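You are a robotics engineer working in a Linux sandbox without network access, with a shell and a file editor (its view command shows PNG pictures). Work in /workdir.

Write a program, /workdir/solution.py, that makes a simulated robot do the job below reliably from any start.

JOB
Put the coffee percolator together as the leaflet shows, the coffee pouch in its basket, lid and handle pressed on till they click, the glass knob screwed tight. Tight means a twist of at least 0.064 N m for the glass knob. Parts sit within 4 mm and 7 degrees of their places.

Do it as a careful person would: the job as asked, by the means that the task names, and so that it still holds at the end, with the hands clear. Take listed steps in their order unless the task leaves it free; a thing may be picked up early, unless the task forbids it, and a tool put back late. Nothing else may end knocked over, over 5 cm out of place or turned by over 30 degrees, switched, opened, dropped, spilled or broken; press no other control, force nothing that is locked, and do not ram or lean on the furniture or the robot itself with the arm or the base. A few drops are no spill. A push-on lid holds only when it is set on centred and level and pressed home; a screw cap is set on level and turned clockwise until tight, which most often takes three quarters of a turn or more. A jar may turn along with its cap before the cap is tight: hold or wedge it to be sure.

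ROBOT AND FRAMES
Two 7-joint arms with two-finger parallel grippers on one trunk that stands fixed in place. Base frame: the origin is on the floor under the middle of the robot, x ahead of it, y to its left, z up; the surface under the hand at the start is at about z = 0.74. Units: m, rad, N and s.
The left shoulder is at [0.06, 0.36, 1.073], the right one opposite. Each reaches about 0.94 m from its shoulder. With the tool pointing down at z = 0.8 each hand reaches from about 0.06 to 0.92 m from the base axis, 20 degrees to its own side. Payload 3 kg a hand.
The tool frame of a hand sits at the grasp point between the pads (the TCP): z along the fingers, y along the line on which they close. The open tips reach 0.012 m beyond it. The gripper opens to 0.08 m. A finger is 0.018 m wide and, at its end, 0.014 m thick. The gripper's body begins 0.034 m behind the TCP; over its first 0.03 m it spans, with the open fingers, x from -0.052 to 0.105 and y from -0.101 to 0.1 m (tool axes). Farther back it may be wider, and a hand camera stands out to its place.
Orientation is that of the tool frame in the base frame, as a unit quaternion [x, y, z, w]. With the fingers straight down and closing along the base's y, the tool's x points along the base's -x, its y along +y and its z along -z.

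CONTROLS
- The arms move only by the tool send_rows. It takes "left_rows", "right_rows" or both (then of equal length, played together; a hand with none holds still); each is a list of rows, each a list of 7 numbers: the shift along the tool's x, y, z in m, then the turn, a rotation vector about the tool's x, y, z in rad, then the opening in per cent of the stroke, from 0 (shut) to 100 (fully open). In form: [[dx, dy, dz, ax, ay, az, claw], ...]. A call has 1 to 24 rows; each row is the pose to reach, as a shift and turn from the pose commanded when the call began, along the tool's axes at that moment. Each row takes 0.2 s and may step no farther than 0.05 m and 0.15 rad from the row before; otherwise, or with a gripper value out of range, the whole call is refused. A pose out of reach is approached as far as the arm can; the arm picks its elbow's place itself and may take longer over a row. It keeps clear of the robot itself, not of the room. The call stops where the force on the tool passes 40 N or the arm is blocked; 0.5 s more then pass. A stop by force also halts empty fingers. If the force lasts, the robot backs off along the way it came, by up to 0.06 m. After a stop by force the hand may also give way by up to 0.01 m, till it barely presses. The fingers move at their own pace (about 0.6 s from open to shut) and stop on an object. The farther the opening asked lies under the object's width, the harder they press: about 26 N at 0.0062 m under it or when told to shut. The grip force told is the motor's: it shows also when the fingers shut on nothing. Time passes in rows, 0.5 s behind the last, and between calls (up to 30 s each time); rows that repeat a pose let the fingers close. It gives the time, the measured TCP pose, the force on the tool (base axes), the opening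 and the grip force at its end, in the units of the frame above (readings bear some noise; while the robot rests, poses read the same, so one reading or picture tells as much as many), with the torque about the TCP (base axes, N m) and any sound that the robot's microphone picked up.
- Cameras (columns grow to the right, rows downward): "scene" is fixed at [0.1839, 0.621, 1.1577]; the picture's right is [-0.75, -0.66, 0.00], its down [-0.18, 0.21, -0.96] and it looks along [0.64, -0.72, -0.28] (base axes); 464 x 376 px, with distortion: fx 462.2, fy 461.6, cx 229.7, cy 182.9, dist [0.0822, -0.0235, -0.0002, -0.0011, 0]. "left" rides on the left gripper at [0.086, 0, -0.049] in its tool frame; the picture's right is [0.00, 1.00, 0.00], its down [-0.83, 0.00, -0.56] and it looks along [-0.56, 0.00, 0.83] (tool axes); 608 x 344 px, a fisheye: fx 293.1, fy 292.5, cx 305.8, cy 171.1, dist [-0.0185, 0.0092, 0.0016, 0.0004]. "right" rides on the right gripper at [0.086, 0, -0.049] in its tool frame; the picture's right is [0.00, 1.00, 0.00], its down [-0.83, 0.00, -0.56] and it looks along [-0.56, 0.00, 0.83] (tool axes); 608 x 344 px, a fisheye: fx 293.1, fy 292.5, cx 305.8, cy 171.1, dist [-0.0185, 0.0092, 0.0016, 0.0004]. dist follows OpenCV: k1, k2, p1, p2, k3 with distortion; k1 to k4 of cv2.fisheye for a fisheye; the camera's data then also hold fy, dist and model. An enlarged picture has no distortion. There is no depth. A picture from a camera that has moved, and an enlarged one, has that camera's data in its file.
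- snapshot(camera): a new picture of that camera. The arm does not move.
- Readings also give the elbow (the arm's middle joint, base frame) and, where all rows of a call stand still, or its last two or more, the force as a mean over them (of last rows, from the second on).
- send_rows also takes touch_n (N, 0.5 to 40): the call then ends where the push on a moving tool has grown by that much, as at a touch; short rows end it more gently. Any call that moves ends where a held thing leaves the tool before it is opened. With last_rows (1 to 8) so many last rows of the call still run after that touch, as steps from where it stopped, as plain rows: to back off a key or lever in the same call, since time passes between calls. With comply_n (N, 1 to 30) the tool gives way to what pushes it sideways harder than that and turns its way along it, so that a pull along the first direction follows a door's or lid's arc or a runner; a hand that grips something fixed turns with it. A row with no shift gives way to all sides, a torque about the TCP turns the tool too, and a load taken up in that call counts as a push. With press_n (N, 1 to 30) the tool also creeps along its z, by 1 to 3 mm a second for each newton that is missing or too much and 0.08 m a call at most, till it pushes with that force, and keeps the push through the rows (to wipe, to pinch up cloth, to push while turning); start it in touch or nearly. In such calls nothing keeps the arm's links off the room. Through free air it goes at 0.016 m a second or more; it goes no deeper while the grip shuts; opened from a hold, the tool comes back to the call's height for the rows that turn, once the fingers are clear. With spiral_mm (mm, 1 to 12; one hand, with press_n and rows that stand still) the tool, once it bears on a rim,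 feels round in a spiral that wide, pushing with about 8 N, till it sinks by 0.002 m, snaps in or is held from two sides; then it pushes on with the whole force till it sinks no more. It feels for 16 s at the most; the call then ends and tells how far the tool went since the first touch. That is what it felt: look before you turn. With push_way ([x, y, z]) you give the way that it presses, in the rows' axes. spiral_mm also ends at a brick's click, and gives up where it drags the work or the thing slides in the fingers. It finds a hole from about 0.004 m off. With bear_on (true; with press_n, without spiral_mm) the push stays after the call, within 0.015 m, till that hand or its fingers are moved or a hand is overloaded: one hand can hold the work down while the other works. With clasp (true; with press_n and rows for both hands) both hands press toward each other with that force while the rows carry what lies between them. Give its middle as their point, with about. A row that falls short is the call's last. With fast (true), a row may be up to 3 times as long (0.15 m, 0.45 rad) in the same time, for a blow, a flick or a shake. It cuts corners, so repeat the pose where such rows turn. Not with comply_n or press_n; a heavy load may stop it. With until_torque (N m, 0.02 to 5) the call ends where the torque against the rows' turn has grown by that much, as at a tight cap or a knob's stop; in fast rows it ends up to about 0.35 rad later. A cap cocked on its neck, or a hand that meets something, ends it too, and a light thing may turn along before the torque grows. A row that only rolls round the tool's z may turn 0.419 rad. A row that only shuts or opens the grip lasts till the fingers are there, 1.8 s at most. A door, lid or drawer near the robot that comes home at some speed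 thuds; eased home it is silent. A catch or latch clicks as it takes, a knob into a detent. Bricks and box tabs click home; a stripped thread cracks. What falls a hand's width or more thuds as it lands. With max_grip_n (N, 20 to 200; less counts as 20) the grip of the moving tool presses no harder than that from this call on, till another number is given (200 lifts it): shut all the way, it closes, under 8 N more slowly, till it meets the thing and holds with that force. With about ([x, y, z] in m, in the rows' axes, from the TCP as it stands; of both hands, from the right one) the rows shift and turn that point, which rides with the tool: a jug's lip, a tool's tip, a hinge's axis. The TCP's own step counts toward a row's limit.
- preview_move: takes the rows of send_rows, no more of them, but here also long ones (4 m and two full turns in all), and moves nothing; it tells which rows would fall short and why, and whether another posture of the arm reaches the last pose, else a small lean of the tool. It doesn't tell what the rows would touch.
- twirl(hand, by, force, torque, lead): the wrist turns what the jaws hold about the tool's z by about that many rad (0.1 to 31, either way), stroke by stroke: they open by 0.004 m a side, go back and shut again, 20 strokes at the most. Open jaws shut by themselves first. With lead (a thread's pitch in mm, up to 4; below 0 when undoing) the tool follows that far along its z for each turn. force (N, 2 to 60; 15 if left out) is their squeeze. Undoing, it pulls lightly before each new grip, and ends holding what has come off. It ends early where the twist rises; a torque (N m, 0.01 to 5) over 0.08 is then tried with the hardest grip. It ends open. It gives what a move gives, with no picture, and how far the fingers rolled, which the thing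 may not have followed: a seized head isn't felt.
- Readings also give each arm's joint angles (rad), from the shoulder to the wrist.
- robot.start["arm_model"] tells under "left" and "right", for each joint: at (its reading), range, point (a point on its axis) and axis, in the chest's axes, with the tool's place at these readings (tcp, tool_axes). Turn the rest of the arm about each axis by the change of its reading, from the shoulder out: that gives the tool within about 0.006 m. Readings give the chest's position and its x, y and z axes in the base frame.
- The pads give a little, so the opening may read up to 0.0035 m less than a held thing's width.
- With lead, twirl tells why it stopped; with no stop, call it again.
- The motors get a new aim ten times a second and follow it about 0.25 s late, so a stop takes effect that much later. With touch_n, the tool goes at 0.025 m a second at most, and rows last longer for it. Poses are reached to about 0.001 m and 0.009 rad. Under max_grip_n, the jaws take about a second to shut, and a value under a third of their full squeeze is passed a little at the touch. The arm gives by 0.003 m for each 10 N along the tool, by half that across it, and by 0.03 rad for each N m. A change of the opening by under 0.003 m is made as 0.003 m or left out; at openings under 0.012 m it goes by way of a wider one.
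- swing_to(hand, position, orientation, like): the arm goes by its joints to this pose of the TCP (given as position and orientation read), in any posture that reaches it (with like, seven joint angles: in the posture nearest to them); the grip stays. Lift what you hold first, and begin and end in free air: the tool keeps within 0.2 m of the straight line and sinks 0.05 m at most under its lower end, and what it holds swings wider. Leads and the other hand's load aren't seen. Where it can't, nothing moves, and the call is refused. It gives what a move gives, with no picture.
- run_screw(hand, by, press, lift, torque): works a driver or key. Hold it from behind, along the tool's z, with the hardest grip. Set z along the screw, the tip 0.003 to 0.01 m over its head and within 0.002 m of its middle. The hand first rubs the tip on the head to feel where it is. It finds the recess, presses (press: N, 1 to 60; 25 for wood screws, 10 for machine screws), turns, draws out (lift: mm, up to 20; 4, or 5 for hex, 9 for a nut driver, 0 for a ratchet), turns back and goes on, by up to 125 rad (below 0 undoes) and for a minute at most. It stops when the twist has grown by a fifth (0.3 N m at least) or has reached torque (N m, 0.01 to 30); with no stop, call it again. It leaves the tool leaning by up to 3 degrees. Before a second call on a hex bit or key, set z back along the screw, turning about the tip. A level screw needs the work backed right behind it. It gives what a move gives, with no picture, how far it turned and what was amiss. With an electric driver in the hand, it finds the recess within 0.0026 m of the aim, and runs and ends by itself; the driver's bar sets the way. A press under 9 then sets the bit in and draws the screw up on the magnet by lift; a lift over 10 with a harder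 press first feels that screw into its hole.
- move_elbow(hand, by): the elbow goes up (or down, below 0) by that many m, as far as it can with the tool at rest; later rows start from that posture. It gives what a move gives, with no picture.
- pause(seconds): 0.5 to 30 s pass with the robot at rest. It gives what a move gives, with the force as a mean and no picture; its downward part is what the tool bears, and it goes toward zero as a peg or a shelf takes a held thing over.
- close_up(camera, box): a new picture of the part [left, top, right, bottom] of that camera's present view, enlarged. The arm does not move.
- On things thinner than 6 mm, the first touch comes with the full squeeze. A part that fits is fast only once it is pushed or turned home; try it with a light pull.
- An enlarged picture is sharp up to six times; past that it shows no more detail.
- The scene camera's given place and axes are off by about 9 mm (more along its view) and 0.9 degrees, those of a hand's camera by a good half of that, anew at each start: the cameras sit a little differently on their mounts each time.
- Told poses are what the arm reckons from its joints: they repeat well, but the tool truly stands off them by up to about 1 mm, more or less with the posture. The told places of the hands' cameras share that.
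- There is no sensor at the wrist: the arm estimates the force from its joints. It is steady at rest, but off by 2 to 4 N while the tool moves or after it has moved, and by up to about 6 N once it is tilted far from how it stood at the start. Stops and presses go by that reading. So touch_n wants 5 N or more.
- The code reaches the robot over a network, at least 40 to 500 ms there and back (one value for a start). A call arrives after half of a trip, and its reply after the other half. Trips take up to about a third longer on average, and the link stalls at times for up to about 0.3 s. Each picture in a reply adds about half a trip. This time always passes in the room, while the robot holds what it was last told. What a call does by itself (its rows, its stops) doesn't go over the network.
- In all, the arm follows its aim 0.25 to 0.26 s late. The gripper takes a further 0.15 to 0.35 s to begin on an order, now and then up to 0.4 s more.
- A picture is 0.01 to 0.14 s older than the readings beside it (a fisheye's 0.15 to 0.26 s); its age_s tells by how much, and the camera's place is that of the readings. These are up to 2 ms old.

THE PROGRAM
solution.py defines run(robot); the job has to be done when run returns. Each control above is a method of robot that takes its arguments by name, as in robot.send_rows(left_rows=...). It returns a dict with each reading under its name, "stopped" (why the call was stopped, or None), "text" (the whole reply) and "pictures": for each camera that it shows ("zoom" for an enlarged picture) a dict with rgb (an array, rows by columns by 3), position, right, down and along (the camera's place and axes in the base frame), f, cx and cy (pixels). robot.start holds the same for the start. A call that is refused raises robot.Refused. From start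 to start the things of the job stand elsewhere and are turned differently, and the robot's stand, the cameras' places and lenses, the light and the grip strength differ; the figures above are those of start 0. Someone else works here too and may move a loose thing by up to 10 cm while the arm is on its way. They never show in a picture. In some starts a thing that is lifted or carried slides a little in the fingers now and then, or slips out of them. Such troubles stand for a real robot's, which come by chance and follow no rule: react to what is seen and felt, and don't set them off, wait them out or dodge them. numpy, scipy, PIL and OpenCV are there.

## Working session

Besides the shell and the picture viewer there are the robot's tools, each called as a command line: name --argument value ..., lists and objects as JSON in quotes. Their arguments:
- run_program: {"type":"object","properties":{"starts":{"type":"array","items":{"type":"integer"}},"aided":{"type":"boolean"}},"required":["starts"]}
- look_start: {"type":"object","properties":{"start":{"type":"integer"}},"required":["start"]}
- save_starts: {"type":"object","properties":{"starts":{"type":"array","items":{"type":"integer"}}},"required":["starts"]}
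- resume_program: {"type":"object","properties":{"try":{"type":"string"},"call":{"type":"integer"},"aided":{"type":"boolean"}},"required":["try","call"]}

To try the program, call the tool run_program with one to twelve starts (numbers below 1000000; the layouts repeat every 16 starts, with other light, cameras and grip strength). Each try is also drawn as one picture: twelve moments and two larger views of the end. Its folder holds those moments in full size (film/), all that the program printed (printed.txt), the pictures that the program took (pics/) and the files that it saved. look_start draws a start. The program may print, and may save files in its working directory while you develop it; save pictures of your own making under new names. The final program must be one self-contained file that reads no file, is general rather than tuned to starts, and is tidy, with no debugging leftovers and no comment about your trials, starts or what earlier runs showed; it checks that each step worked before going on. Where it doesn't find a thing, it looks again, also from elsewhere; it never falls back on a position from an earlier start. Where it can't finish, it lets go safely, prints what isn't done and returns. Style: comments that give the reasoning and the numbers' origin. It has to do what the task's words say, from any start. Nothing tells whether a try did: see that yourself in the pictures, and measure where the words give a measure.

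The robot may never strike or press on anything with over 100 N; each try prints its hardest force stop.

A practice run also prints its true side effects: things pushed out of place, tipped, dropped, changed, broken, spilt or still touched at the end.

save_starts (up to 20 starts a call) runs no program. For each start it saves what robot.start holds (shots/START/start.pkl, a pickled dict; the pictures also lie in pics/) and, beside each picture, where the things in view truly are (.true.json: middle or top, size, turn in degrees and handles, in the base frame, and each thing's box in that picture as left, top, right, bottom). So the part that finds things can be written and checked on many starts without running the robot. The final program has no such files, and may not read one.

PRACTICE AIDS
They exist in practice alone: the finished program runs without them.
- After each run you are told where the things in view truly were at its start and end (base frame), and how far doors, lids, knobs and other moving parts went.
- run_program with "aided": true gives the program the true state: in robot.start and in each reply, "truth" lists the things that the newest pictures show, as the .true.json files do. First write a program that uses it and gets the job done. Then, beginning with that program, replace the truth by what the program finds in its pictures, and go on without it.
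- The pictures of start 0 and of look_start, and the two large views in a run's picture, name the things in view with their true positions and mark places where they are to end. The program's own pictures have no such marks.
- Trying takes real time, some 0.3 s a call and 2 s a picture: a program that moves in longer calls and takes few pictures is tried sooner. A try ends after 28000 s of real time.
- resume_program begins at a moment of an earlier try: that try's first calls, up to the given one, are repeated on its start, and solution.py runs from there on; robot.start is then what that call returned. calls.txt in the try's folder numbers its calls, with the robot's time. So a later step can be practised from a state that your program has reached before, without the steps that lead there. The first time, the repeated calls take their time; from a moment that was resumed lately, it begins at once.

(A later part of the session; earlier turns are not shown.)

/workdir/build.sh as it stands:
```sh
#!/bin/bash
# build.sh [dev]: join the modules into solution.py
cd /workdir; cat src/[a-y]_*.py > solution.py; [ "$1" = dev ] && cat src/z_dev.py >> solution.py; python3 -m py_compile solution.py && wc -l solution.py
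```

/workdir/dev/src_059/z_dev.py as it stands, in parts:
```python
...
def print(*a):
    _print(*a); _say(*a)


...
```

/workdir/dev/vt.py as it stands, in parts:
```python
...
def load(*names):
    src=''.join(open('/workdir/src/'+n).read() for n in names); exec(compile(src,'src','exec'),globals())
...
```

run_program --starts '[300,301,302,303,304,305,306,307,308,309,310,311]'

```text
start 300: the program ran to its end; ended at 1177 s after 516 calls; force stops 0; side effects: none; picture: runs/059_start300/film.png
truly, at the start (base frame, m): percolator pot middle [0.688, -0.04, 0.809], turned -155.0 degrees; pump stem middle [0.595, 0.155, 0.811], turned -50.0 degrees; basket spring middle [0.626, 0.231, 0.749], turned 160.0 degrees; coffee basket middle [0.758, 0.133, 0.76], turned 94.0 degrees; coffee pouch middle [0.635, 0.335, 0.753], turned -78.0 degrees; spreader plate middle [0.609, -0.261, 0.748], turned -60.0 degrees; percolator lid middle [0.742, -0.259, 0.756], turned 8.0 degrees; glass knob middle [0.828, -0.348, 0.756], turned -91.0 degrees; wooden handle middle [0.571, -0.377, 0.753], turned -91.0 degrees
truly, at the end (base frame, m): percolator pot middle [0.694, -0.028, 0.809], turned -104.0 degrees; pump stem middle [0.693, -0.029, 0.815], turned 154.0 degrees; basket spring middle [0.694, -0.028, 0.815], turned -2.0 degrees; coffee basket middle [0.693, -0.029, 0.844], turned -124.0 degrees; coffee pouch middle [0.693, -0.027, 0.84], turned 49.0 degrees; spreader plate middle [0.693, -0.029, 0.872], turned -156.0 degrees; percolator lid middle [0.694, -0.03, 0.887], turned -28.0 degrees; glass knob middle [0.694, -0.03, 0.913], turned 136.0 degrees; wooden handle middle [0.674, -0.113, 0.817], turned -106.0 degrees; burner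 grate middle [0.735, 0.728, 0.965], turned 0.0 degrees; burner cap middle [0.734, 0.728, 0.954], turned 0.0 degrees
truly, parts that move: red gift box left inner wall turns from 90 (shut) to 0 (open) degrees: -0 at the start, -0 to -0 on the way, -0 at the end; red gift box left wall top turns from 90 (shut) to 0 (open) degrees: -0 at the start, -0 to -0 on the way, -0 at the end
The percolator is put together.

start 301: the program ran to its end; ended at 879 s after 469 calls; force stops 0; side effects: none; picture: runs/059_start301/film.png
truly, at the start (base frame, m): percolator pot middle [0.741, -0.049, 0.809], turned 119.0 degrees; pump stem middle [0.751, 0.122, 0.811], turned 140.0 degrees; basket spring middle [0.629, 0.168, 0.749], turned -16.0 degrees; coffee basket middle [0.687, 0.298, 0.76], turned -138.0 degrees; coffee pouch middle [0.872, 0.16, 0.753], turned -165.0 degrees; spreader plate middle [0.642, -0.35, 0.748], turned 174.0 degrees; percolator lid middle [0.797, -0.258, 0.756], turned 176.0 degrees; glass knob middle [0.582, -0.098, 0.756], turned -134.0 degrees; wooden handle middle [0.752, -0.383, 0.753], turned -6.0 degrees
truly, at the end (base frame, m): percolator pot middle [0.722, -0.014, 0.809], turned -92.0 degrees; pump stem middle [0.722, -0.016, 0.815], turned 22.0 degrees; basket spring middle [0.721, -0.016, 0.815], turned -30.0 degrees; coffee basket middle [0.722, -0.016, 0.844], turned 91.0 degrees; coffee pouch middle [0.72, -0.017, 0.84], turned -4.0 degrees; spreader plate middle [0.722, -0.017, 0.872], turned -118.0 degrees; percolator lid middle [0.722, -0.016, 0.887], turned -123.0 degrees; glass knob middle [0.722, -0.016, 0.913], turned 13.0 degrees; wooden handle middle [0.718, -0.102, 0.817], turned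 -104.0 degrees; burner grate middle [0.735, 0.728, 0.965], turned 0.0 degrees; burner cap middle [0.734, 0.728, 0.954], turned 0.0 degrees
truly, parts that move: red gift box left inner wall turns from 90 (shut) to 0 (open) degrees: -0 at the start, -0 to -0 on the way, -0 at the end; red gift box left wall top turns from 90 (shut) to 0 (open) degrees: -0 at the start, -0 to -0 on the way, -0 at the end; red gift box left outer wall turns from 90 (shut) to 0 (open) degrees: -0 at the start, -0 to -0 on the way, -0 at the end; red gift box left back ear turns from 90 (shut) to 0 (open) degrees: 0 at the start, 0 to 0 on the way, 0 at the end
The percolator is put together.

start 302: the program ran to its end; ended at 1081 s after 502 calls; force stops 0; side effects: none; picture: runs/059_start302/film.png
truly, at the start (base frame, m): percolator pot middle [0.765, -0.029, 0.809], turned -72.0 degrees; pump stem middle [0.606, -0.149, 0.811], turned -22.0 degrees; basket spring middle [0.845, 0.28, 0.749], turned 140.0 degrees; coffee basket middle [0.67, 0.211, 0.76], turned -153.0 degrees; coffee pouch middle [0.808, 0.178, 0.753], turned -161.0 degrees; spreader plate middle [0.707, -0.311, 0.748], turned 41.0 degrees; percolator lid middle [0.837, -0.339, 0.756], turned -90.0 degrees; glass knob middle [0.697, -0.46, 0.756], turned 6.0 degrees; wooden handle middle [0.796, -0.426, 0.753], turned -36.0 degrees
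truly, at the end (base frame, m): percolator pot middle [0.644, -0.003, 0.809], turned -104.0 degrees; pump stem middle [0.643, -0.005, 0.815], turned 144.0 degrees; basket spring middle [0.643, -0.004, 0.815], turned -170.0 degrees; coffee basket middle [0.644, -0.005, 0.844], turned -104.0 degrees; coffee pouch middle [0.644, -0.004, 0.84], turned -142.0 degrees; spreader plate middle [0.643, -0.005, 0.872], turned -80.0 degrees; percolator lid middle [0.644, -0.005, 0.887], turned 171.0 degrees; glass knob middle [0.644, -0.005, 0.913], turned 23.0 degrees; wooden handle middle [0.623, -0.089, 0.817], turned -103.0 degrees; burner grate middle [0.735, 0.728, 0.965], turned 0.0 degrees; burner cap middle [0.734, 0.728, 0.954], turned 0.0 degrees
truly, parts that move: red gift box left inner wall turns from 90 (shut) to 0 (open) degrees: -0 at the start, -0 to -0 on the way, -0 at the end; red gift box left wall top turns from 90 (shut) to 0 (open) degrees: -0 at the start, -0 to -0 on the way, -0 at the end; red gift box left outer wall turns from 90 (shut) to 0 (open) degrees: -0 at the start, -0 to -0 on the way, -0 at the end; red gift box left back ear turns from 90 (shut) to 0 (open) degrees: 0 at the start, 0 to 0 on the way, 0 at the end; red gift box left front ear turns from 90 (shut) to 0 (open) degrees: -0 at the start, -0 to -0 on the way, -0 at the end; red gift box left lid wing turns from 90 (shut) to 0 (open) degrees: 0 at the start, 0 to 0 on the way, 0 at the end
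Trouble: the stem is not in the fingers.
The percolator is put together.

start 303: the program ran to its end; ended at 1111 s after 509 calls; force stops 0; side effects: none; picture: runs/059_start303/film.png
truly, at the start (base frame, m): percolator pot middle [0.658, -0.363, 0.809], turned 75.0 degrees; pump stem middle [0.792, 0.07, 0.811], turned -55.0 degrees; basket spring middle [0.719, -0.024, 0.749], turned 48.0 degrees; coffee basket middle [0.597, 0.127, 0.76], turned -150.0 degrees; coffee pouch middle [0.648, 0.255, 0.753], turned 82.0 degrees; spreader plate middle [0.823, -0.296, 0.748], turned -110.0 degrees; percolator lid middle [0.83, -0.447, 0.756], turned -37.0 degrees; glass knob middle [0.737, -0.117, 0.756], turned -11.0 degrees; wooden handle middle [0.855, -0.029, 0.753], turned -143.0 degrees
truly, at the end (base frame, m): percolator pot middle [0.647, 0.002, 0.809], turned -106.0 degrees; pump stem middle [0.647, -0.001, 0.815], turned -173.0 degrees; basket spring middle [0.646, 0.0, 0.815], turned -146.0 degrees; coffee basket middle [0.647, 0.0, 0.844], turned 169.0 degrees; coffee pouch middle [0.646, 0.0, 0.84], turned -33.0 degrees; spreader plate middle [0.647, 0.0, 0.872], turned 34.0 degrees; percolator lid middle [0.646, 0.0, 0.887], turned 88.0 degrees; glass knob middle [0.646, 0.0, 0.913], turned 31.0 degrees; wooden handle middle [0.622, -0.082, 0.817], turned -82.0 degrees; burner grate middle [0.735, 0.678, 0.965], turned 0.0 degrees
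truly, parts that move: red gift box left inner wall turns from 90 (shut) to 0 (open) degrees: -0 at the start, -0 to -0 on the way, -0 at the end; red gift box left wall top turns from 90 (shut) to 0 (open) degrees: -0 at the start, -0 to -0 on the way, -0 at the end; red gift box left back ear turns from 90 (shut) to 0 (open) degrees: 0 at the start, 0 to 0 on the way, 0 at the end; red gift box left lid wing turns from 90 (shut) to 0 (open) degrees: 0 at the start, 0 to 0 on the way, 0 at the end
The percolator is put together.

start 304: the program ran to its end; ended at 1069 s after 545 calls; force stops 0; side effects: none; picture: runs/059_start304/film.png
truly, at the start (base frame, m): percolator pot middle [0.68, -0.021, 0.809], turned 46.0 degrees; pump stem middle [0.736, 0.21, 0.811], turned 137.0 degrees; basket spring middle [0.709, 0.136, 0.749], turned 103.0 degrees; coffee basket middle [0.864, 0.112, 0.76], turned -179.0 degrees; coffee pouch middle [0.848, 0.255, 0.753], turned 118.0 degrees; spreader plate middle [0.619, -0.358, 0.748], turned 165.0 degrees; percolator lid middle [0.758, -0.317, 0.756], turned -27.0 degrees; glass knob middle [0.704, -0.452, 0.756], turned 92.0 degrees; wooden handle middle [0.854, -0.064, 0.753], turned 90.0 degrees
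truly, at the end (base frame, m): percolator pot middle [0.68, -0.02, 0.809], turned -104.0 degrees; pump stem middle [0.68, -0.023, 0.815], turned 73.0 degrees; basket spring middle [0.68, -0.023, 0.815], turned -15.0 degrees; coffee basket middle [0.68, -0.022, 0.844], turned -143.0 degrees; coffee pouch middle [0.68, -0.022, 0.84], turned 25.0 degrees; spreader plate middle [0.68, -0.023, 0.872], turned -62.0 degrees; percolator lid middle [0.68, -0.022, 0.887], turned 97.0 degrees; glass knob middle [0.68, -0.022, 0.913], turned -10.0 degrees; wooden handle middle [0.659, -0.105, 0.817], turned -130.0 degrees; burner grate middle [0.735, 0.728, 0.965], turned 0.0 degrees; burner cap middle [0.734, 0.728, 0.954], turned 0.0 degrees
truly, parts that move: red gift box left inner wall turns from 90 (shut) to 0 (open) degrees: -0 at the start, -0 to -0 on the way, -0 at the end; red gift box left wall top turns from 90 (shut) to 0 (open) degrees: -0 at the start, -0 to -0 on the way, -0 at the end; red gift box left outer wall turns from 90 (shut) to 0 (open) degrees: -0 at the start, -0 to -0 on the way, -0 at the end; red gift box left back ear turns from 90 (shut) to 0 (open) degrees: 0 at the start, 0 to 0 on the way, 0 at the end; red gift box left front ear turns from 90 (shut) to 0 (open) degrees: -0 at the start, -0 to -0 on the way, -0 at the end; red gift box left lid wing turns from 90 (shut) to 0 (open) degrees: 0 at the start, 0 to 0 on the way, 0 at the end
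Trouble: the pouch is not in the fingers.
Trouble: the lid is not in the fingers.
The percolator is put together.

start 305: the program ran to its end; ended at 854 s after 458 calls; force stops 0; side effects: none; picture: runs/059_start305/film.png
truly, at the start (base frame, m): percolator pot middle [0.771, -0.012, 0.809], turned -47.0 degrees; pump stem middle [0.598, 0.026, 0.811], turned -23.0 degrees; basket spring middle [0.733, 0.147, 0.749], turned -54.0 degrees; coffee basket middle [0.619, 0.191, 0.76], turned 45.0 degrees; coffee pouch middle [0.847, 0.199, 0.753], turned 144.0 degrees; spreader plate middle [0.721, -0.269, 0.748], turned 118.0 degrees; percolator lid middle [0.902, -0.393, 0.756], turned 2.0 degrees; glass knob middle [0.736, -0.395, 0.756], turned 19.0 degrees; wooden handle middle [0.618, -0.224, 0.753], turned 80.0 degrees
truly, at the end (base frame, m): percolator pot middle [0.706, -0.027, 0.809], turned -123.0 degrees; pump stem middle [0.705, -0.028, 0.815], turned 26.0 degrees; basket spring middle [0.704, -0.028, 0.815], turned -39.0 degrees; coffee basket middle [0.705, -0.029, 0.844], turned 121.0 degrees; coffee pouch middle [0.705, -0.028, 0.84], turned 138.0 degrees; spreader plate middle [0.705, -0.028, 0.872], turned -15.0 degrees; percolator lid middle [0.705, -0.029, 0.887], turned 175.0 degrees; glass knob middle [0.705, -0.029, 0.913], turned -9.0 degrees; wooden handle middle [0.658, -0.101, 0.817], turned -106.0 degrees; burner grate middle [0.735, 0.728, 0.965], turned 0.0 degrees; burner cap middle [0.734, 0.728, 0.954], turned 0.0 degrees
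truly, parts that move: red gift box left inner wall turns from 90 (shut) to 0 (open) degrees: -0 at the start, -0 to -0 on the way, -0 at the end; red gift box left lid wing turns from 90 (shut) to 0 (open) degrees: 0 at the start, 0 to 0 on the way, 0 at the end; red gift box left wall top turns from 90 (shut) to 0 (open) degrees: -0 at the start, -0 to -0 on the way, -0 at the end; red gift box left back ear turns from 90 (shut) to 0 (open) degrees: 0 at the start, 0 to 0 on the way, 0 at the end; red gift box left outer wall turns from 90 (shut) to 0 (open) degrees: -0 at the start, -0 to -0 on the way, -0 at the end
The percolator is put together.

start 306: the program ran to its end; ended at 1160 s after 583 calls; force stops 1, the hardest at 46 N; side effects: none; picture: runs/059_start306/film.png
truly, at the start (base frame, m): percolator pot middle [0.695, -0.063, 0.809], turned -7.0 degrees; pump stem middle [0.767, 0.091, 0.811], turned -100.0 degrees; basket spring middle [0.845, -0.007, 0.749], turned -70.0 degrees; coffee basket middle [0.691, 0.241, 0.76], turned -136.0 degrees; coffee pouch middle [0.606, 0.067, 0.753], turned -77.0 degrees; spreader plate middle [0.807, -0.446, 0.748], turned 122.0 degrees; percolator lid middle [0.812, -0.249, 0.756], turned 86.0 degrees; glass knob middle [0.712, -0.261, 0.756], turned 53.0 degrees; wooden handle middle [0.616, -0.388, 0.753], turned -23.0 degrees
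truly, at the end (base frame, m): percolator pot middle [0.645, 0.001, 0.809], turned -79.0 degrees; pump stem middle [0.647, -0.002, 0.815], turned -84.0 degrees; basket spring middle [0.647, -0.003, 0.815], turned -123.0 degrees; coffee basket middle [0.647, -0.002, 0.844], turned -127.0 degrees; coffee pouch middle [0.648, -0.002, 0.84], turned 6.0 degrees; spreader plate middle [0.646, -0.002, 0.872], turned -28.0 degrees; percolator lid middle [0.646, -0.001, 0.887], turned -51.0 degrees; glass knob middle [0.646, -0.001, 0.913], turned 57.0 degrees; wooden handle middle [0.662, -0.086, 0.817], turned -105.0 degrees; burner grate middle [0.735, 0.728, 0.965], turned 0.0 degrees; burner cap middle [0.734, 0.728, 0.954], turned 0.0 degrees
truly, parts that move: red gift box left inner wall turns from 90 (shut) to 0 (open) degrees: -0 at the start, -0 to -0 on the way, -0 at the end; red gift box left wall top turns from 90 (shut) to 0 (open) degrees: -0 at the start, -0 to -0 on the way, -0 at the end; red gift box left back ear turns from 90 (shut) to 0 (open) degrees: 0 at the start, 0 to 0 on the way, 0 at the end; red gift box left lid wing turns from 90 (shut) to 0 (open) degrees: 0 at the start, 0 to 0 on the way, 0 at the end; red gift box left outer wall turns from 90 (shut) to 0 (open) degrees: -0 at the start, -0 to -0 on the way, -0 at the end; red gift box left front ear turns from 90 (shut) to 0 (open) degrees: -0 at the start, -0 to -0 on the way, -0 at the end
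Trouble: the left arm stopped: stopped in row 19 (left hand): the force on the tool passed its limit at 46 N (the readings are from after the stop); the commanded pose is now the measured one.
Trouble: the fingers shut on 0 mm, which isn't the plate.
The percolator is put together.

start 307: the program ran to its end; ended at 1192 s after 607 calls; force stops 0; side effects: none; picture: runs/059_start307/film.png
truly, at the start (base frame, m): percolator pot middle [0.779, 0.019, 0.809], turned 57.0 degrees; pump stem middle [0.604, -0.047, 0.811], turned 18.0 degrees; basket spring middle [0.625, 0.034, 0.749], turned -47.0 degrees; coffee basket middle [0.629, 0.247, 0.76], turned -44.0 degrees; coffee pouch middle [0.795, 0.218, 0.753], turned 143.0 degrees; spreader plate middle [0.705, -0.161, 0.748], turned -9.0 degrees; percolator lid middle [0.762, -0.299, 0.756], turned -98.0 degrees; glass knob middle [0.896, -0.346, 0.756], turned 52.0 degrees; wooden handle middle [0.707, -0.429, 0.753], turned -19.0 degrees
truly, at the end (base frame, m): percolator pot middle [0.644, 0.003, 0.809], turned -100.0 degrees; pump stem middle [0.644, 0.0, 0.815], turned 95.0 degrees; basket spring middle [0.645, 0.001, 0.815], turned -11.0 degrees; coffee basket middle [0.644, 0.001, 0.844], turned -50.0 degrees; coffee pouch middle [0.644, 0.001, 0.84], turned 75.0 degrees; spreader plate middle [0.645, 0.0, 0.872], turned 27.0 degrees; percolator lid middle [0.644, 0.0, 0.887], turned 24.0 degrees; glass knob middle [0.644, 0.0, 0.913], turned -89.0 degrees; wooden handle middle [0.628, -0.084, 0.817], turned -83.0 degrees; burner grate middle [0.735, 0.728, 0.965], turned 0.0 degrees; burner cap middle [0.734, 0.728, 0.954], turned 0.0 degrees
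truly, parts that move: red gift box left inner wall turns from 90 (shut) to 0 (open) degrees: -0 at the start, -0 to -0 on the way, -0 at the end; red gift box left wall top turns from 90 (shut) to 0 (open) degrees: -0 at the start, -0 to -0 on the way, -0 at the end; red gift box left back ear turns from 90 (shut) to 0 (open) degrees: 0 at the start, 0 to 0 on the way, 0 at the end; red gift box left outer wall turns from 90 (shut) to 0 (open) degrees: -0 at the start, -0 to -0 on the way, -0 at the end; red gift box left front ear turns from 90 (shut) to 0 (open) degrees: -0 at the start, -0 to -0 on the way, -0 at the end
Trouble: the handle hangs askew in the fingers.
Trouble: the handle is not in the fingers.
Trouble: the handle is not in the fingers.
The percolator is put together.

start 308: the program ran to its end; ended at 993 s after 496 calls; force stops 0; side effects: none; picture: runs/059_start308/film.png
truly, at the start (base frame, m): percolator pot middle [0.781, -0.215, 0.809], turned -10.0 degrees; pump stem middle [0.863, 0.062, 0.811], turned -56.0 degrees; basket spring middle [0.59, -0.131, 0.749], turned -64.0 degrees; coffee basket middle [0.747, 0.126, 0.76], turned 137.0 degrees; coffee pouch middle [0.663, -0.021, 0.753], turned -105.0 degrees; spreader plate middle [0.595, -0.246, 0.748], turned 136.0 degrees; percolator lid middle [0.742, -0.4, 0.756], turned -24.0 degrees; glass knob middle [0.746, -0.534, 0.756], turned -154.0 degrees; wooden handle middle [0.616, -0.552, 0.753], turned -5.0 degrees
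truly, at the end (base frame, m): percolator pot middle [0.62, 0.093, 0.809], turned -90.0 degrees; pump stem middle [0.62, 0.091, 0.815], turned -143.0 degrees; basket spring middle [0.621, 0.091, 0.815], turned 161.0 degrees; coffee basket middle [0.619, 0.091, 0.844], turned -142.0 degrees; coffee pouch middle [0.619, 0.092, 0.84], turned 22.0 degrees; spreader plate middle [0.619, 0.091, 0.872], turned -30.0 degrees; percolator lid middle [0.62, 0.09, 0.887], turned -163.0 degrees; glass knob middle [0.62, 0.09, 0.913], turned -159.0 degrees; wooden handle middle [0.62, 0.004, 0.817], turned -104.0 degrees; burner grate middle [0.735, 0.628, 0.965], turned 0.0 degrees; burner cap middle [0.734, 0.628, 0.954], turned 0.0 degrees
truly, parts that move: red gift box left inner wall turns from 90 (shut) to 0 (open) degrees: -0 at the start, -0 to -0 on the way, -0 at the end; red gift box left wall top turns from 90 (shut) to 0 (open) degrees: -0 at the start, -0 to -0 on the way, -0 at the end; red gift box left outer wall turns from 90 (shut) to 0 (open) degrees: -0 at the start, -0 to -0 on the way, -0 at the end; red gift box left back ear turns from 90 (shut) to 0 (open) degrees: 0 at the start, 0 to 0 on the way, 0 at the end; red gift box left front ear turns from 90 (shut) to 0 (open) degrees: -0 at the start, -0 to -0 on the way, -0 at the end
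Trouble: the stem is not in the fingers.
The percolator is put together.

start 309: the program ran to its end; ended at 869 s after 467 calls; force stops 0; side effects: none; picture: runs/059_start309/film.png
truly, at the start (base frame, m): percolator pot middle [0.789, -0.115, 0.809], turned -93.0 degrees; pump stem middle [0.63, -0.112, 0.811], turned -76.0 degrees; basket spring middle [0.8, 0.018, 0.749], turned 2.0 degrees; coffee basket middle [0.681, 0.313, 0.76], turned -149.0 degrees; coffee pouch middle [0.751, 0.169, 0.753], turned -146.0 degrees; spreader plate middle [0.671, -0.335, 0.748], turned 2.0 degrees; percolator lid middle [0.797, -0.354, 0.756], turned -89.0 degrees; glass knob middle [0.69, -0.471, 0.756], turned 88.0 degrees; wooden handle middle [0.634, -0.219, 0.753], turned -49.0 degrees
truly, at the end (base frame, m): percolator pot middle [0.635, 0.071, 0.809], turned -84.0 degrees; pump stem middle [0.636, 0.068, 0.815], turned -118.0 degrees; basket spring middle [0.636, 0.067, 0.815], turned 33.0 degrees; coffee basket middle [0.636, 0.067, 0.844], turned -61.0 degrees; coffee pouch middle [0.635, 0.068, 0.84], turned 30.0 degrees; spreader plate middle [0.636, 0.068, 0.872], turned -63.0 degrees; percolator lid middle [0.635, 0.069, 0.887], turned -152.0 degrees; glass knob middle [0.635, 0.069, 0.913], turned 156.0 degrees; wooden handle middle [0.644, -0.017, 0.817], turned -106.0 degrees; burner grate middle [0.735, 0.728, 0.965], turned 0.0 degrees
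truly, parts that move: red gift box left inner wall turns from 90 (shut) to 0 (open) degrees: -0 at the start, -0 to -0 on the way, -0 at the end; red gift box left wall top turns from 90 (shut) to 0 (open) degrees: -0 at the start, -0 to -0 on the way, -0 at the end; red gift box left outer wall turns from 90 (shut) to 0 (open) degrees: -0 at the start, -0 to -0 on the way, -0 at the end; red gift box left back ear turns from 90 (shut) to 0 (open) degrees: 0 at the start, 0 to 0 on the way, 0 at the end; red gift box left front ear turns from 90 (shut) to 0 (open) degrees: -0 at the start, -0 to -0 on the way, -0 at the end; red gift box left lid wing turns from 90 (shut) to 0 (open) degrees: 0 at the start, 0 to 0 on the way, 0 at the end
The percolator is put together.

start 310: the program ran to its end; ended at 906 s after 456 calls; force stops 0; side effects: none; picture: runs/059_start310/film.png
truly, at the start (base frame, m): percolator pot middle [0.671, 0.03, 0.809], turned 85.0 degrees; pump stem middle [0.792, -0.066, 0.811], turned -2.0 degrees; basket spring middle [0.775, 0.097, 0.749], turned 19.0 degrees; coffee basket middle [0.646, 0.275, 0.76], turned 10.0 degrees; coffee pouch middle [0.762, 0.289, 0.753], turned 131.0 degrees; spreader plate middle [0.669, -0.404, 0.748], turned -159.0 degrees; percolator lid middle [0.743, -0.27, 0.756], turned -96.0 degrees; glass knob middle [0.699, -0.148, 0.756], turned -117.0 degrees; wooden handle middle [0.863, -0.189, 0.753], turned -135.0 degrees
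truly, at the end (base frame, m): percolator pot middle [0.674, 0.043, 0.809], turned -101.0 degrees; pump stem middle [0.674, 0.041, 0.815], turned 108.0 degrees; basket spring middle [0.673, 0.042, 0.815], turned -9.0 degrees; coffee basket middle [0.673, 0.041, 0.844], turned -88.0 degrees; coffee pouch middle [0.672, 0.039, 0.84], turned 28.0 degrees; spreader plate middle [0.674, 0.041, 0.872], turned -53.0 degrees; percolator lid middle [0.674, 0.041, 0.887], turned -5.0 degrees; glass knob middle [0.674, 0.041, 0.913], turned 27.0 degrees; wooden handle middle [0.658, -0.044, 0.817], turned -77.0 degrees; burner grate middle [0.735, 0.728, 0.965], turned 0.0 degrees; burner cap middle [0.734, 0.728, 0.954], turned 0.0 degrees
truly, parts that move: red gift box left inner wall turns from 90 (shut) to 0 (open) degrees: -0 at the start, -0 to -0 on the way, -0 at the end; red gift box left wall top turns from 90 (shut) to 0 (open) degrees: -0 at the start, -0 to -0 on the way, -0 at the end; red gift box left outer wall turns from 90 (shut) to 0 (open) degrees: -0 at the start, -0 to -0 on the way, -0 at the end; red gift box left front ear turns from 90 (shut) to 0 (open) degrees: -0 at the start, -0 to -0 on the way, -0 at the end; red gift box left back ear turns from 90 (shut) to 0 (open) degrees: 0 at the start, 0 to 0 on the way, 0 at the end
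The percolator is put together.

start 311: the program ran to its end; ended at 1387 s after 664 calls; force stops 1, the hardest at 40 N; side effects: none; picture: runs/059_start311/film.png
truly, at the start (base frame, m): percolator pot middle [0.782, -0.105, 0.809], turned -79.0 degrees; pump stem middle [0.856, 0.126, 0.811], turned -125.0 degrees; basket spring middle [0.722, 0.105, 0.749], turned 158.0 degrees; coffee basket middle [0.704, 0.195, 0.76], turned -118.0 degrees; coffee pouch middle [0.602, 0.075, 0.753], turned 88.0 degrees; spreader plate middle [0.781, -0.289, 0.748], turned -136.0 degrees; percolator lid middle [0.735, -0.471, 0.756], turned -158.0 degrees; glass knob middle [0.627, -0.324, 0.756], turned 131.0 degrees; wooden handle middle [0.624, -0.14, 0.753], turned -53.0 degrees
truly, at the end (base frame, m): percolator pot middle [0.666, 0.046, 0.809], turned -95.0 degrees; pump stem middle [0.666, 0.045, 0.815], turned -57.0 degrees; basket spring middle [0.667, 0.045, 0.815], turned 65.0 degrees; coffee basket middle [0.667, 0.045, 0.844], turned -44.0 degrees; coffee pouch middle [0.666, 0.046, 0.84], turned -117.0 degrees; spreader plate middle [0.667, 0.045, 0.872], turned 133.0 degrees; percolator lid middle [0.666, 0.044, 0.887], turned 113.0 degrees; glass knob middle [0.666, 0.044, 0.913], turned 94.0 degrees; wooden handle middle [0.659, -0.042, 0.817], turned -128.0 degrees; burner grate middle [0.735, 0.728, 0.965], turned 0.0 degrees; burner cap middle [0.734, 0.728, 0.954], turned 0.0 degrees
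truly, parts that move: red gift box left inner wall turns from 90 (shut) to 0 (open) degrees: -0 at the start, -0 to -0 on the way, -0 at the end; red gift box left wall top turns from 90 (shut) to 0 (open) degrees: -0 at the start, -0 to -0 on the way, -0 at the end; red gift box left outer wall turns from 90 (shut) to 0 (open) degrees: -0 at the start, -0 to -0 on the way, -0 at the end; red gift box left back ear turns from 90 (shut) to 0 (open) degrees: 0 at the start, 0 to 0 on the way, 0 at the end; red gift box left lid wing turns from 90 (shut) to 0 (open) degrees: 0 at the start, 0 to 0 on the way, 0 at the end; red gift box left front ear turns from 90 (shut) to 0 (open) degrees: -0 at the start, -0 to -0 on the way, -0 at the end
Trouble: the lid is not in the fingers.
Trouble: the handle hangs askew in the fingers.
The percolator is put together.
```

```bash
cd /workdir && ls runs/059_start306 | head; grep -n -i -E "stopp|passed" runs/059_start306/calls.txt | cut -c1-260 | head -40; echo ----; grep -n -i -E "passed its" runs/059_start311/calls.txt | cut -c1-300 | head; echo; sed -n 1,8p runs/059_start306/calls.txt | cut -c1-250
```

```text
calls.txt
film
film.png
pics
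printed.txt
solution.py
----

1 1.3 s send_rows
2 2.2 s send_rows
3 6.7 s send_rows
4 7.7 s swing_to
5 10.8 s send_rows
6 12.2 s swing_to
7 16.4 s send_rows
8 17.6 s pause
```

View /workdir/runs/059_start306/film.png

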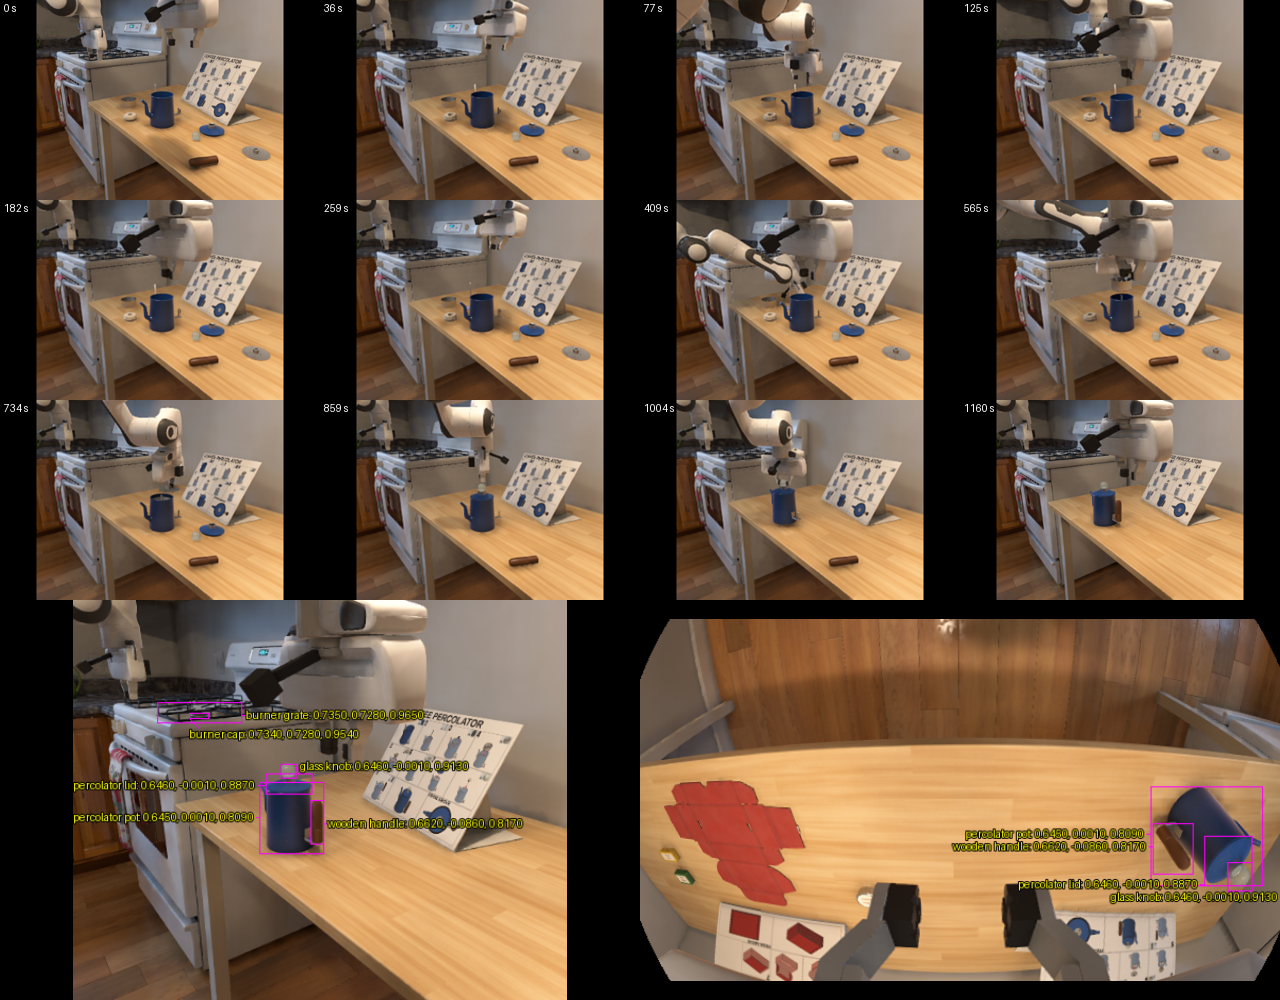

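```bash
cd /workdir && cat runs/059_start306/printed.txt; awk '{print $4,$5,$6,$7}' runs/059_start306/calls.txt | sort | uniq -c; grep -n swing_to runs/059_start306/calls.txt | cut -d: -f2 | tr '\n' ';'; echo; ls runs/059_start306/pics | wc -l; ls runs/059_start306/pics | head -20; cat src/z_dev.py | head -120
```

```text
Trouble: the left arm stopped: stopped in row 19 (left hand): the force on the tool passed its limit at 46 N (the readings are from after the stop); the commanded pose is now the measured one.
Trouble: the fingers shut on 0 mm, which isn't the plate.
The percolator is put together.
    102 close_up   
     76 pause   
    380 send_rows   
     25 swing_to   
4 7.7 s swing_to;6 12.2 s swing_to;15 30.9 s swing_to;58 119.5 s swing_to;90 184.5 s swing_to;100 209.6 s swing_to;122 254.5 s swing_to;130 277.5 s swing_to;158 346.3 s swing_to;167 365.1 s swing_to;175 387.8 s swing_to;197 431.3 s swing_to;229 490.9 s swing_to;256 539.5 s swing_to;282 591.0 s swing_to;317 652.5 s swing_to;330 679.4 s swing_to;339 698.3 s swing_to;372 759.1 s swing_to;400 810.3 s swing_to;500 986.2 s swing_to;516 1017.1 s swing_to;525 1036.1 s swing_to;572 1133.0 s swing_to;583 1160.4 s swing_to;
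210
000_left.json
000_left.png
000_right.json
000_right.png
000_scene.json
000_scene.png
012_zoom.json
012_zoom.png
016_zoom.json
016_zoom.png
024_zoom.json
024_zoom.png
028_zoom.json
028_zoom.png
033_zoom.json
033_zoom.png
037_zoom.json
037_zoom.png
041_zoom.json
041_zoom.png


# ======================================================================== development hooks
import time as _time, traceback as _tb, sys as _sys, pickle as _pickle
np.set_printoptions(precision=4, suppress=True, linewidth=170)
_S = dict(truth={}, calls=0, clock=0.0, n=0, last=None, log=[], surveys=[])
_NAMES = {id(p.shape): p for p in (POT, *STEPS)}


class _Proxy:
    def __init__(self, robot):
        self._r, self.start, self.Refused = robot, robot.start, robot.Refused
        self._take(robot.start)

    def _take(self, r):
        for t in r.get('truth') or []:
            _S['truth'][t['name']] = t
        _S['clock'] = r.get('clock', _S['clock'])

    def __getattr__(self, name):
        def call(**kw):
            _S['calls'] += 1
            r = getattr(self._r, name)(**kw)
            self._take(r)
            heard = [l for l in r['text'].split('\n') if l.startswith('heard')]
            opts = {k: v for k, v in kw.items() if not k.endswith('rows')}
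            if name == 'send_rows' and (heard or r['stopped'] or opts):
                h = 'left' if 'left_rows' in kw else 'right'
                _say('  send', h[0], opts, np.array(r[h + '_position']), 'F', r[h + '_force'], 'w', r[h + '_width'], *heard, (r['stopped'] or '')[:60])
            elif name == 'swing_to':
                _say('  swing', kw['hand'], _S.get('joints', {}).get(kw['hand']), r['stopped'] or '')
            elif heard:
                _say('  ', name, *heard)
            _S['joints'] = {h: r.get(h + '_joint angles') for h in ('left', 'right')}
            return r
        return call


def _say(*a):
    _print('[%d %.0fs]' % (_S['calls'], _S['clock']), *a, file=_OUT, flush=True)


_print, _OUT = print, open('dev.txt', 'w')


def print(*a):
    _print(*a); _say(*a)


def _true(part):
    for n, t in _S['truth'].items():
        if n.endswith(part.name) and 'burner' not in n:
            return t


_locate = locate


def locate(views, shape, place, spans, lean=0.0, screens=()):
    r = _locate(views, shape, place, spans, lean, screens)
    who = _sys._getframe(1).f_code.co_name
    if who == 'calibrate':
        return r
    if who == '<genexpr>' and _sys._getframe(2).f_code.co_name == 'measure_load' and r.match < 0.55:
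        return r
    if who == '<genexpr>':
        who = _sys._getframe(2).f_code.co_name
    part = _NAMES.get(id(shape)); name = part.name if part else 'pin'; t = part and _true(part); err = ''
    if t:
        c = np.array(t['centre']) + (0.002 * heading(np.radians(t['yaw'])) if part is POT else 0)
        err = 'err %s tilt %s' % (np.round((middle(part, r) - c) / MM, 1), t['tilt'])
        a = [a for a in _S['job'].arms if a.part is part]
        if a and who == 'measure_load':
            err += ' TRUE-vs-grip(tool) %s' % np.round((a[0].pose.inward(c) - middle(part, a[0].hold)) / MM, 1)
    _say('  see', who, name, 'm%.2f' % r.match, 'at', r.foot, 'moved', np.round((r.foot - place.foot) / MM, 1), 'lean %.1f' % np.degrees(np.arccos(min(1, r.axis @ place.axis))), err)
    v = views[0]; im = v.picture['rgb'].copy()
    P, W = visible_edges(v, shape, r, 7 * v.pixel_size(r.foot), screens)
    if len(P):
        f, n, s = v.nearest_edges(P, W, max(1.8, shape.rough / v.pixel_size(r.foot)))
        for u, ss in zip(v.pixels(P), s):
            cv2.circle(im, tuple(np.round(u * 16).astype(int).tolist()), 14, (0, 255, 0) if ss > .25 else (255, 0, 0), -1, cv2.LINE_AA, 4)
    cv2.putText(im, '%d %s %s %.2f' % (_S['calls'], who, name, r.match), (4, 22), 0, 0.7, (255, 255, 0), 2)
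    _S['n'] += 1
    cv2.imwrite('see_%03d_%03d_%s_%s.jpg' % (_S['calls'], _S['n'], who, name), im[..., ::-1])
    _S['log'].append(dict(call=_S['calls'], who=who, name=name, place=(place.foot, place.axis), found=(r.foot, r.axis, r.match), truth=t,
                          arms={a.name: (a.pose.position, a.pose.angles(), a.width, a.mount, a.part and a.part.name, a.hold and (a.hold.foot, a.hold.axis)) for a in _S['job'].arms},
                          arm=_S.get('arm'), pot=_S['job'].table.places[POT].foot if POT in _S['job'].table.places else None, yaw=_S['job'].table.yaw))
    return r


def _wrap(cls, name, before=None, after=None):
    f = getattr(cls, name)

    def g(self, *a, **k):
        if before: before(self, *a, **k)
        r = f(self, *a, **k)
        if after: after(self, r, *a, **k)
        return r
    setattr(cls, name, g)


def _desc(g):
    return 'None' if g is None else '%s%s tilt%.0f roll%.0f yaw%.0f cost%.1f' % (g.arm.name, '' if g.direct else '*', *np.degrees([g.pose.tilt, g.pose.roll, g.pose.yaw]), g.cost)


_wrap(Arm, 'zoom', before=lambda s, *a: _S.update(arm=s.name))
def _surveyed(s, r, views):
    bad = ['WRONG %s true %s' % (p.name, _true(p)['centre']) for p in (POT, *STEPS) if p not in s.fitted and _true(p)
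           and (p not in s.places or gap(middle(p, s.places[p]), _true(p)['centre']) > 0.02)]
    _say('survey', len(views), *bad, 'front %.3f yaw %.0f' % (s.front, np.degrees(s.yaw)), *['%s %.2f (%.3f,%.3f)%s' % (p.name[:3], q.match, *middle(p, q)[:2], ' LIES' * bool(q.lies() and p is not HANDLE)) for p, q in s.places.items()])
    _S['surveys'].append(dict(call=_S['calls'], fitted=[p.name for p in s.fitted], truth=dict(_S['truth']), views=[v.note for v in views]))


_wrap(Table, 'survey', after=_surveyed)
_wrap(Arm, 'zoom', after=lambda s, v, *a: setattr(v, 'note', (_S['calls'], s.pose.position, s.pose.angles(), s.width, s.mount)))
_wrap(Job, 'calibrate', after=lambda s, r, arm: _say('calibrated', arm.name, np.round(arm.mount * 1e3, 1), s.table.places[POT].foot, 'miss %.2f' % (_S['miss'] * 1e3)))
_wrap(Job, 'pick', after=lambda s, r, part, *a, **k: _say('picked', part.name, _desc(r), 'hold', np.round(r.arm.hold.foot * 1e3, 1)))
_wrap(Job, 'set_down', after=lambda s, r, arm, *a: _say('set down at', arm.pose.position))
_wrap(Job, 'fit', before=lambda s, part: _say('=== FIT', part.name))
_wrap(Job, 'lower', after=lambda s, r, arm, seat, entry, end, *a: _say('lowered: left %.1f (entry %.1f end %.1f)' % (r * 1e3, entry * 1e3, end * 1e3), 'xy off', np.round((arm.held().foot - seat)[:2] * 1e3, 2), 'hold', np.round(arm.hold.foot * 1e3, 1), np.round(arm.hold.axis, 3)))
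```

```bash
cd /workdir && cat runs/059_start306/pics/012_zoom.json; echo; python3 - <<'E'
import json,glob,re
calls={int(l.split()[0]):l.split() for l in open('runs/059_start306/calls.txt')}
for f in sorted(glob.glob('runs/059_start306/pics/*_zoom.json')):
    d=json.load(open(f)); n=int(re.findall(r'(\d+)_zoom',f)[0])
    if 85<n<345: print(n, calls.get(n,[0,0,0,0])[1], [round(x,3) for x in d['position']], round(d['f']))
E
cat dev/mkres.py
```

```text
{"position": [0.5983, 0.2704, 1.1583], "right": [-0.0034, 1.0, -0.0023], "down": [0.9389, 0.004, 0.3442], "along": [0.3442, -0.001, -0.9389], "f": 385.6, "cx": 308.1, "cy": 301.7, "age_s": 0.197}
87 176.7 [0.606, -0.039, 0.997] 575
91 189.5 [0.727, 0.014, 1.028] 790
94 194.9 [0.758, -0.114, 0.998] 574
98 204.7 [0.766, -0.109, 1.088] 918
102 218.7 [0.715, -0.012, 1.088] 896
107 226.1 [0.598, 0.272, 1.156] 386
110 231.6 [0.598, 0.041, 1.157] 386
117 245.3 [0.599, -0.19, 1.157] 386
121 253.5 [0.6, -0.419, 1.159] 386
132 288.5 [0.688, 0.121, 0.989] 944
144 305.0 [0.599, 0.27, 1.159] 386
148 326.6 [0.598, 0.041, 1.158] 386
155 338.3 [0.599, -0.19, 1.157] 386
158 346.3 [0.601, -0.42, 1.158] 386
168 370.1 [0.88, -0.033, 0.915] 1917
172 376.6 [0.878, -0.033, 0.915] 1933
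196 429.6 [0.599, 0.271, 1.158] 386
199 438.1 [0.598, 0.041, 1.157] 386
206 451.2 [0.6, -0.19, 1.158] 386
209 453.6 [0.601, -0.421, 1.157] 386
217 461.9 [0.816, 0.252, 0.832] 1383
221 477.1 [0.812, 0.254, 0.832] 1382
241 513.6 [0.685, 0.16, 0.99] 942
247 522.8 [0.658, -0.139, 1.083] 488
248 526.1 [0.658, -0.139, 1.083] 800
263 553.5 [0.655, -0.141, 1.035] 627
264 554.8 [0.655, -0.141, 1.035] 1365
275 577.7 [0.71, 0.269, 0.871] 1703
282 591.0 [0.658, -0.138, 0.972] 1050
283 596.5 [0.658, -0.138, 0.972] 387
284 598.7 [0.658, -0.138, 0.972] 2268
292 610.4 [0.655, -0.141, 1.038] 639
293 616.1 [0.655, -0.141, 1.038] 2268
304 628.6 [0.608, 0.257, 0.89] 690
310 637.2 [0.657, -0.136, 0.994] 390
311 637.4 [0.657, -0.136, 0.994] 462
312 637.8 [0.657, -0.136, 0.994] 2268
320 661.0 [0.645, -0.169, 1.037] 716
321 662.2 [0.645, -0.169, 1.037] 1003
332 684.9 [0.531, 0.108, 0.875] 946
341 704.3 [0.708, -0.129, 0.978] 558
342 704.5 [0.708, -0.129, 0.978] 399
343 708.5 [0.708, -0.129, 0.978] 2268
"""mkres.py RUN CALL [snippet.py]: dev build that takes up a run's state at CALL, then runs the snippet (default: go on)"""
import sys,re,glob,subprocess,pickle
run,call=sys.argv[1],int(sys.argv[2]); snip=open(sys.argv[3]).read() if len(sys.argv)>3 else 'go_on()'
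d=glob.glob('/workdir/runs/'+run)[0]; mounts={}; fitted=[]; survey=None
for l in open(d+'/dev.txt'):
    m=re.match(r'\[(\d+) ',l)
    if not m or int(m.group(1))>call: continue
    m=re.search(r'calibrated (\w+) \[([^\]]*)\]',l)
    if m: mounts[m.group(1)]=[float(x)/1e3 for x in m.group(2).split()]
    m=re.search(r'seated (\w+) True',l)
    if m and m.group(1) not in fitted: fitted.append(m.group(1))
E=([e for e in pickle.load(open(d+"/log.pkl","rb")) if e["call"]<=call and e["pot"] is not None] or pickle.load(open(d+"/log.pkl","rb"))[:1])[-1]
subprocess.run(['/workdir/build.sh','dev'])
open('/workdir/solution.py','a').write(f'''

def run(robot):
    t0 = _time.time()
    p = _Proxy(robot)
    p.start = dict(p.pause(seconds=0.5)); p.start['arm_model'] = robot.start['arm_model']; p.start['pictures'] = {{h: p.snapshot(camera=h)['pictures'][h] for h in ('left', 'right')}}
    job = _S['job'] = Job(p); table = job.table; P = {{q.name: q for q in (POT, *STEPS)}}
    for arm in job.arms:
        arm.mount, arm.calibrated, arm.opening = np.array({mounts}[arm.name]), True, min(0.08, arm.width)
        arm.pose = replace(arm.pose, yaw=arm.yaws(arm.pose.position).mean()); arm.read(p.start)
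    table.fitted = [P[n] for n in {fitted}]
    table.places[POT], table.yaw, table.front = Place(np.array({E['pot'].tolist()}), UP), {float(E['yaw'])}, 0.53
    def go_on(count=9):
        for part in [q for q in STEPS if q not in table.fitted][:count]:
            if not job.step(job.fit, part): print('FAILED', part.name); break
        job.withdraw()
    try:
        exec({snip!r}, {{**globals(), **locals()}})
    except Exception:
        print(chr(10).join(l[:200] for l in _tb.format_exc().split(chr(10))[-12:]))
    _pickle.dump(_S['log'], open('log.pkl', 'wb')); _pickle.dump(_S['surveys'], open('surveys.pkl', 'wb'))
    _say('FINAL', *['%s %s t%s' % (p.name, _true(p)['centre'], _true(p)['tilt']) for p in (POT, *STEPS) if _true(p)])
''')
print(mounts.keys(),fitted)
```

```bash
cd /workdir && sed -n 126,146p runs/059_start306/calls.txt; ./build.sh dev
```

```text
126 264.8 s send_rows
127 265.9 s pause
128 266.1 s close_up
129 276.6 s send_rows
130 277.5 s swing_to
131 283.0 s send_rows
132 288.5 s send_rows
133 290.1 s send_rows
134 291.1 s send_rows
135 292.3 s pause
136 292.5 s close_up
137 296.0 s send_rows
138 296.9 s send_rows
139 298.1 s pause
140 298.2 s close_up
141 299.7 s send_rows
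142 300.6 s send_rows
143 303.7 s send_rows
144 305.0 s send_rows
145 311.5 s send_rows
146 315.9 s send_rows
1999 solution.py
```

run_program --starts '[306,311]' --aided true

```text
start 306: the program ran to its end; ended at 1190 s after 592 calls; force stops 0; side effects: none; picture: runs/060_start306/film.png
truly, at the start (base frame, m): percolator pot middle [0.695, -0.063, 0.809], turned -7.0 degrees; pump stem middle [0.767, 0.091, 0.811], turned -100.0 degrees; basket spring middle [0.845, -0.007, 0.749], turned -70.0 degrees; coffee basket middle [0.691, 0.241, 0.76], turned -136.0 degrees; coffee pouch middle [0.606, 0.067, 0.753], turned -77.0 degrees; spreader plate middle [0.807, -0.446, 0.748], turned 122.0 degrees; percolator lid middle [0.812, -0.249, 0.756], turned 86.0 degrees; glass knob middle [0.712, -0.261, 0.756], turned 53.0 degrees; wooden handle middle [0.616, -0.388, 0.753], turned -23.0 degrees
truly, at the end (base frame, m): percolator pot middle [0.639, -0.097, 0.809], turned -85.0 degrees; pump stem middle [0.64, -0.099, 0.815], turned -92.0 degrees; basket spring middle [0.641, -0.099, 0.815], turned 13.0 degrees; coffee basket middle [0.641, -0.099, 0.844], turned -137.0 degrees; coffee pouch middle [0.642, -0.098, 0.84], turned -109.0 degrees; spreader plate middle [0.641, -0.099, 0.872], turned -15.0 degrees; percolator lid middle [0.639, -0.099, 0.887], turned -43.0 degrees; glass knob middle [0.639, -0.099, 0.913], turned 155.0 degrees; wooden handle middle [0.646, -0.185, 0.817], turned -38.0 degrees; burner grate middle [0.735, 0.728, 0.965], turned 0.0 degrees; burner cap middle [0.734, 0.728, 0.954], turned 0.0 degrees
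truly, parts that move: red gift box left inner wall turns from 90 (shut) to 0 (open) degrees: -0 at the start, -0 to -0 on the way, -0 at the end; red gift box left wall top turns from 90 (shut) to 0 (open) degrees: -0 at the start, -0 to -0 on the way, -0 at the end; red gift box left back ear turns from 90 (shut) to 0 (open) degrees: 0 at the start, 0 to 0 on the way, 0 at the end; red gift box left lid wing turns from 90 (shut) to 0 (open) degrees: 0 at the start, 0 to 0 on the way, 0 at the end; red gift box left outer wall turns from 90 (shut) to 0 (open) degrees: -0 at the start, -0 to -0 on the way, -0 at the end; red gift box left front ear turns from 90 (shut) to 0 (open) degrees: -0 at the start, -0 to -0 on the way, -0 at the end
Trouble: the fingers shut on 0 mm, which isn't the spring.
Trouble: the handle is not in the fingers.
The percolator is put together.

start 311: the program ran to its end; ended at 1382 s after 654 calls; force stops 0; side effects: none; picture: runs/060_start311/film.png
truly, at the start (base frame, m): percolator pot middle [0.782, -0.105, 0.809], turned -79.0 degrees; pump stem middle [0.856, 0.126, 0.811], turned -125.0 degrees; basket spring middle [0.722, 0.105, 0.749], turned 158.0 degrees; coffee basket middle [0.704, 0.195, 0.76], turned -118.0 degrees; coffee pouch middle [0.602, 0.075, 0.753], turned 88.0 degrees; spreader plate middle [0.781, -0.289, 0.748], turned -136.0 degrees; percolator lid middle [0.735, -0.471, 0.756], turned -158.0 degrees; glass knob middle [0.627, -0.324, 0.756], turned 131.0 degrees; wooden handle middle [0.624, -0.14, 0.753], turned -53.0 degrees
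truly, at the end (base frame, m): percolator pot middle [0.721, -0.02, 0.809], turned -103.0 degrees; pump stem middle [0.721, -0.021, 0.815], turned -77.0 degrees; basket spring middle [0.72, -0.022, 0.815], turned -142.0 degrees; coffee basket middle [0.72, -0.021, 0.844], turned -55.0 degrees; coffee pouch middle [0.72, -0.021, 0.84], turned -129.0 degrees; spreader plate middle [0.721, -0.021, 0.872], turned 123.0 degrees; percolator lid middle [0.721, -0.022, 0.887], turned 120.0 degrees; glass knob middle [0.721, -0.022, 0.913], turned 159.0 degrees; wooden handle middle [0.702, -0.106, 0.817], turned -37.0 degrees; burner grate middle [0.735, 0.728, 0.965], turned 0.0 degrees; burner cap middle [0.734, 0.728, 0.954], turned 0.0 degrees
truly, parts that move: red gift box left inner wall turns from 90 (shut) to 0 (open) degrees: -0 at the start, -0 to -0 on the way, -0 at the end; red gift box left wall top turns from 90 (shut) to 0 (open) degrees: -0 at the start, -0 to -0 on the way, -0 at the end; red gift box left outer wall turns from 90 (shut) to 0 (open) degrees: -0 at the start, -0 to -0 on the way, -0 at the end; red gift box left back ear turns from 90 (shut) to 0 (open) degrees: 0 at the start, 0 to 0 on the way, 0 at the end; red gift box left lid wing turns from 90 (shut) to 0 (open) degrees: 0 at the start, 0 to 0 on the way, 0 at the end; red gift box left front ear turns from 90 (shut) to 0 (open) degrees: -0 at the start, -0 to -0 on the way, -0 at the end
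Trouble: the spring is not where it was seen.
Trouble: the handle is not in the fingers.
The percolator is put together.
```

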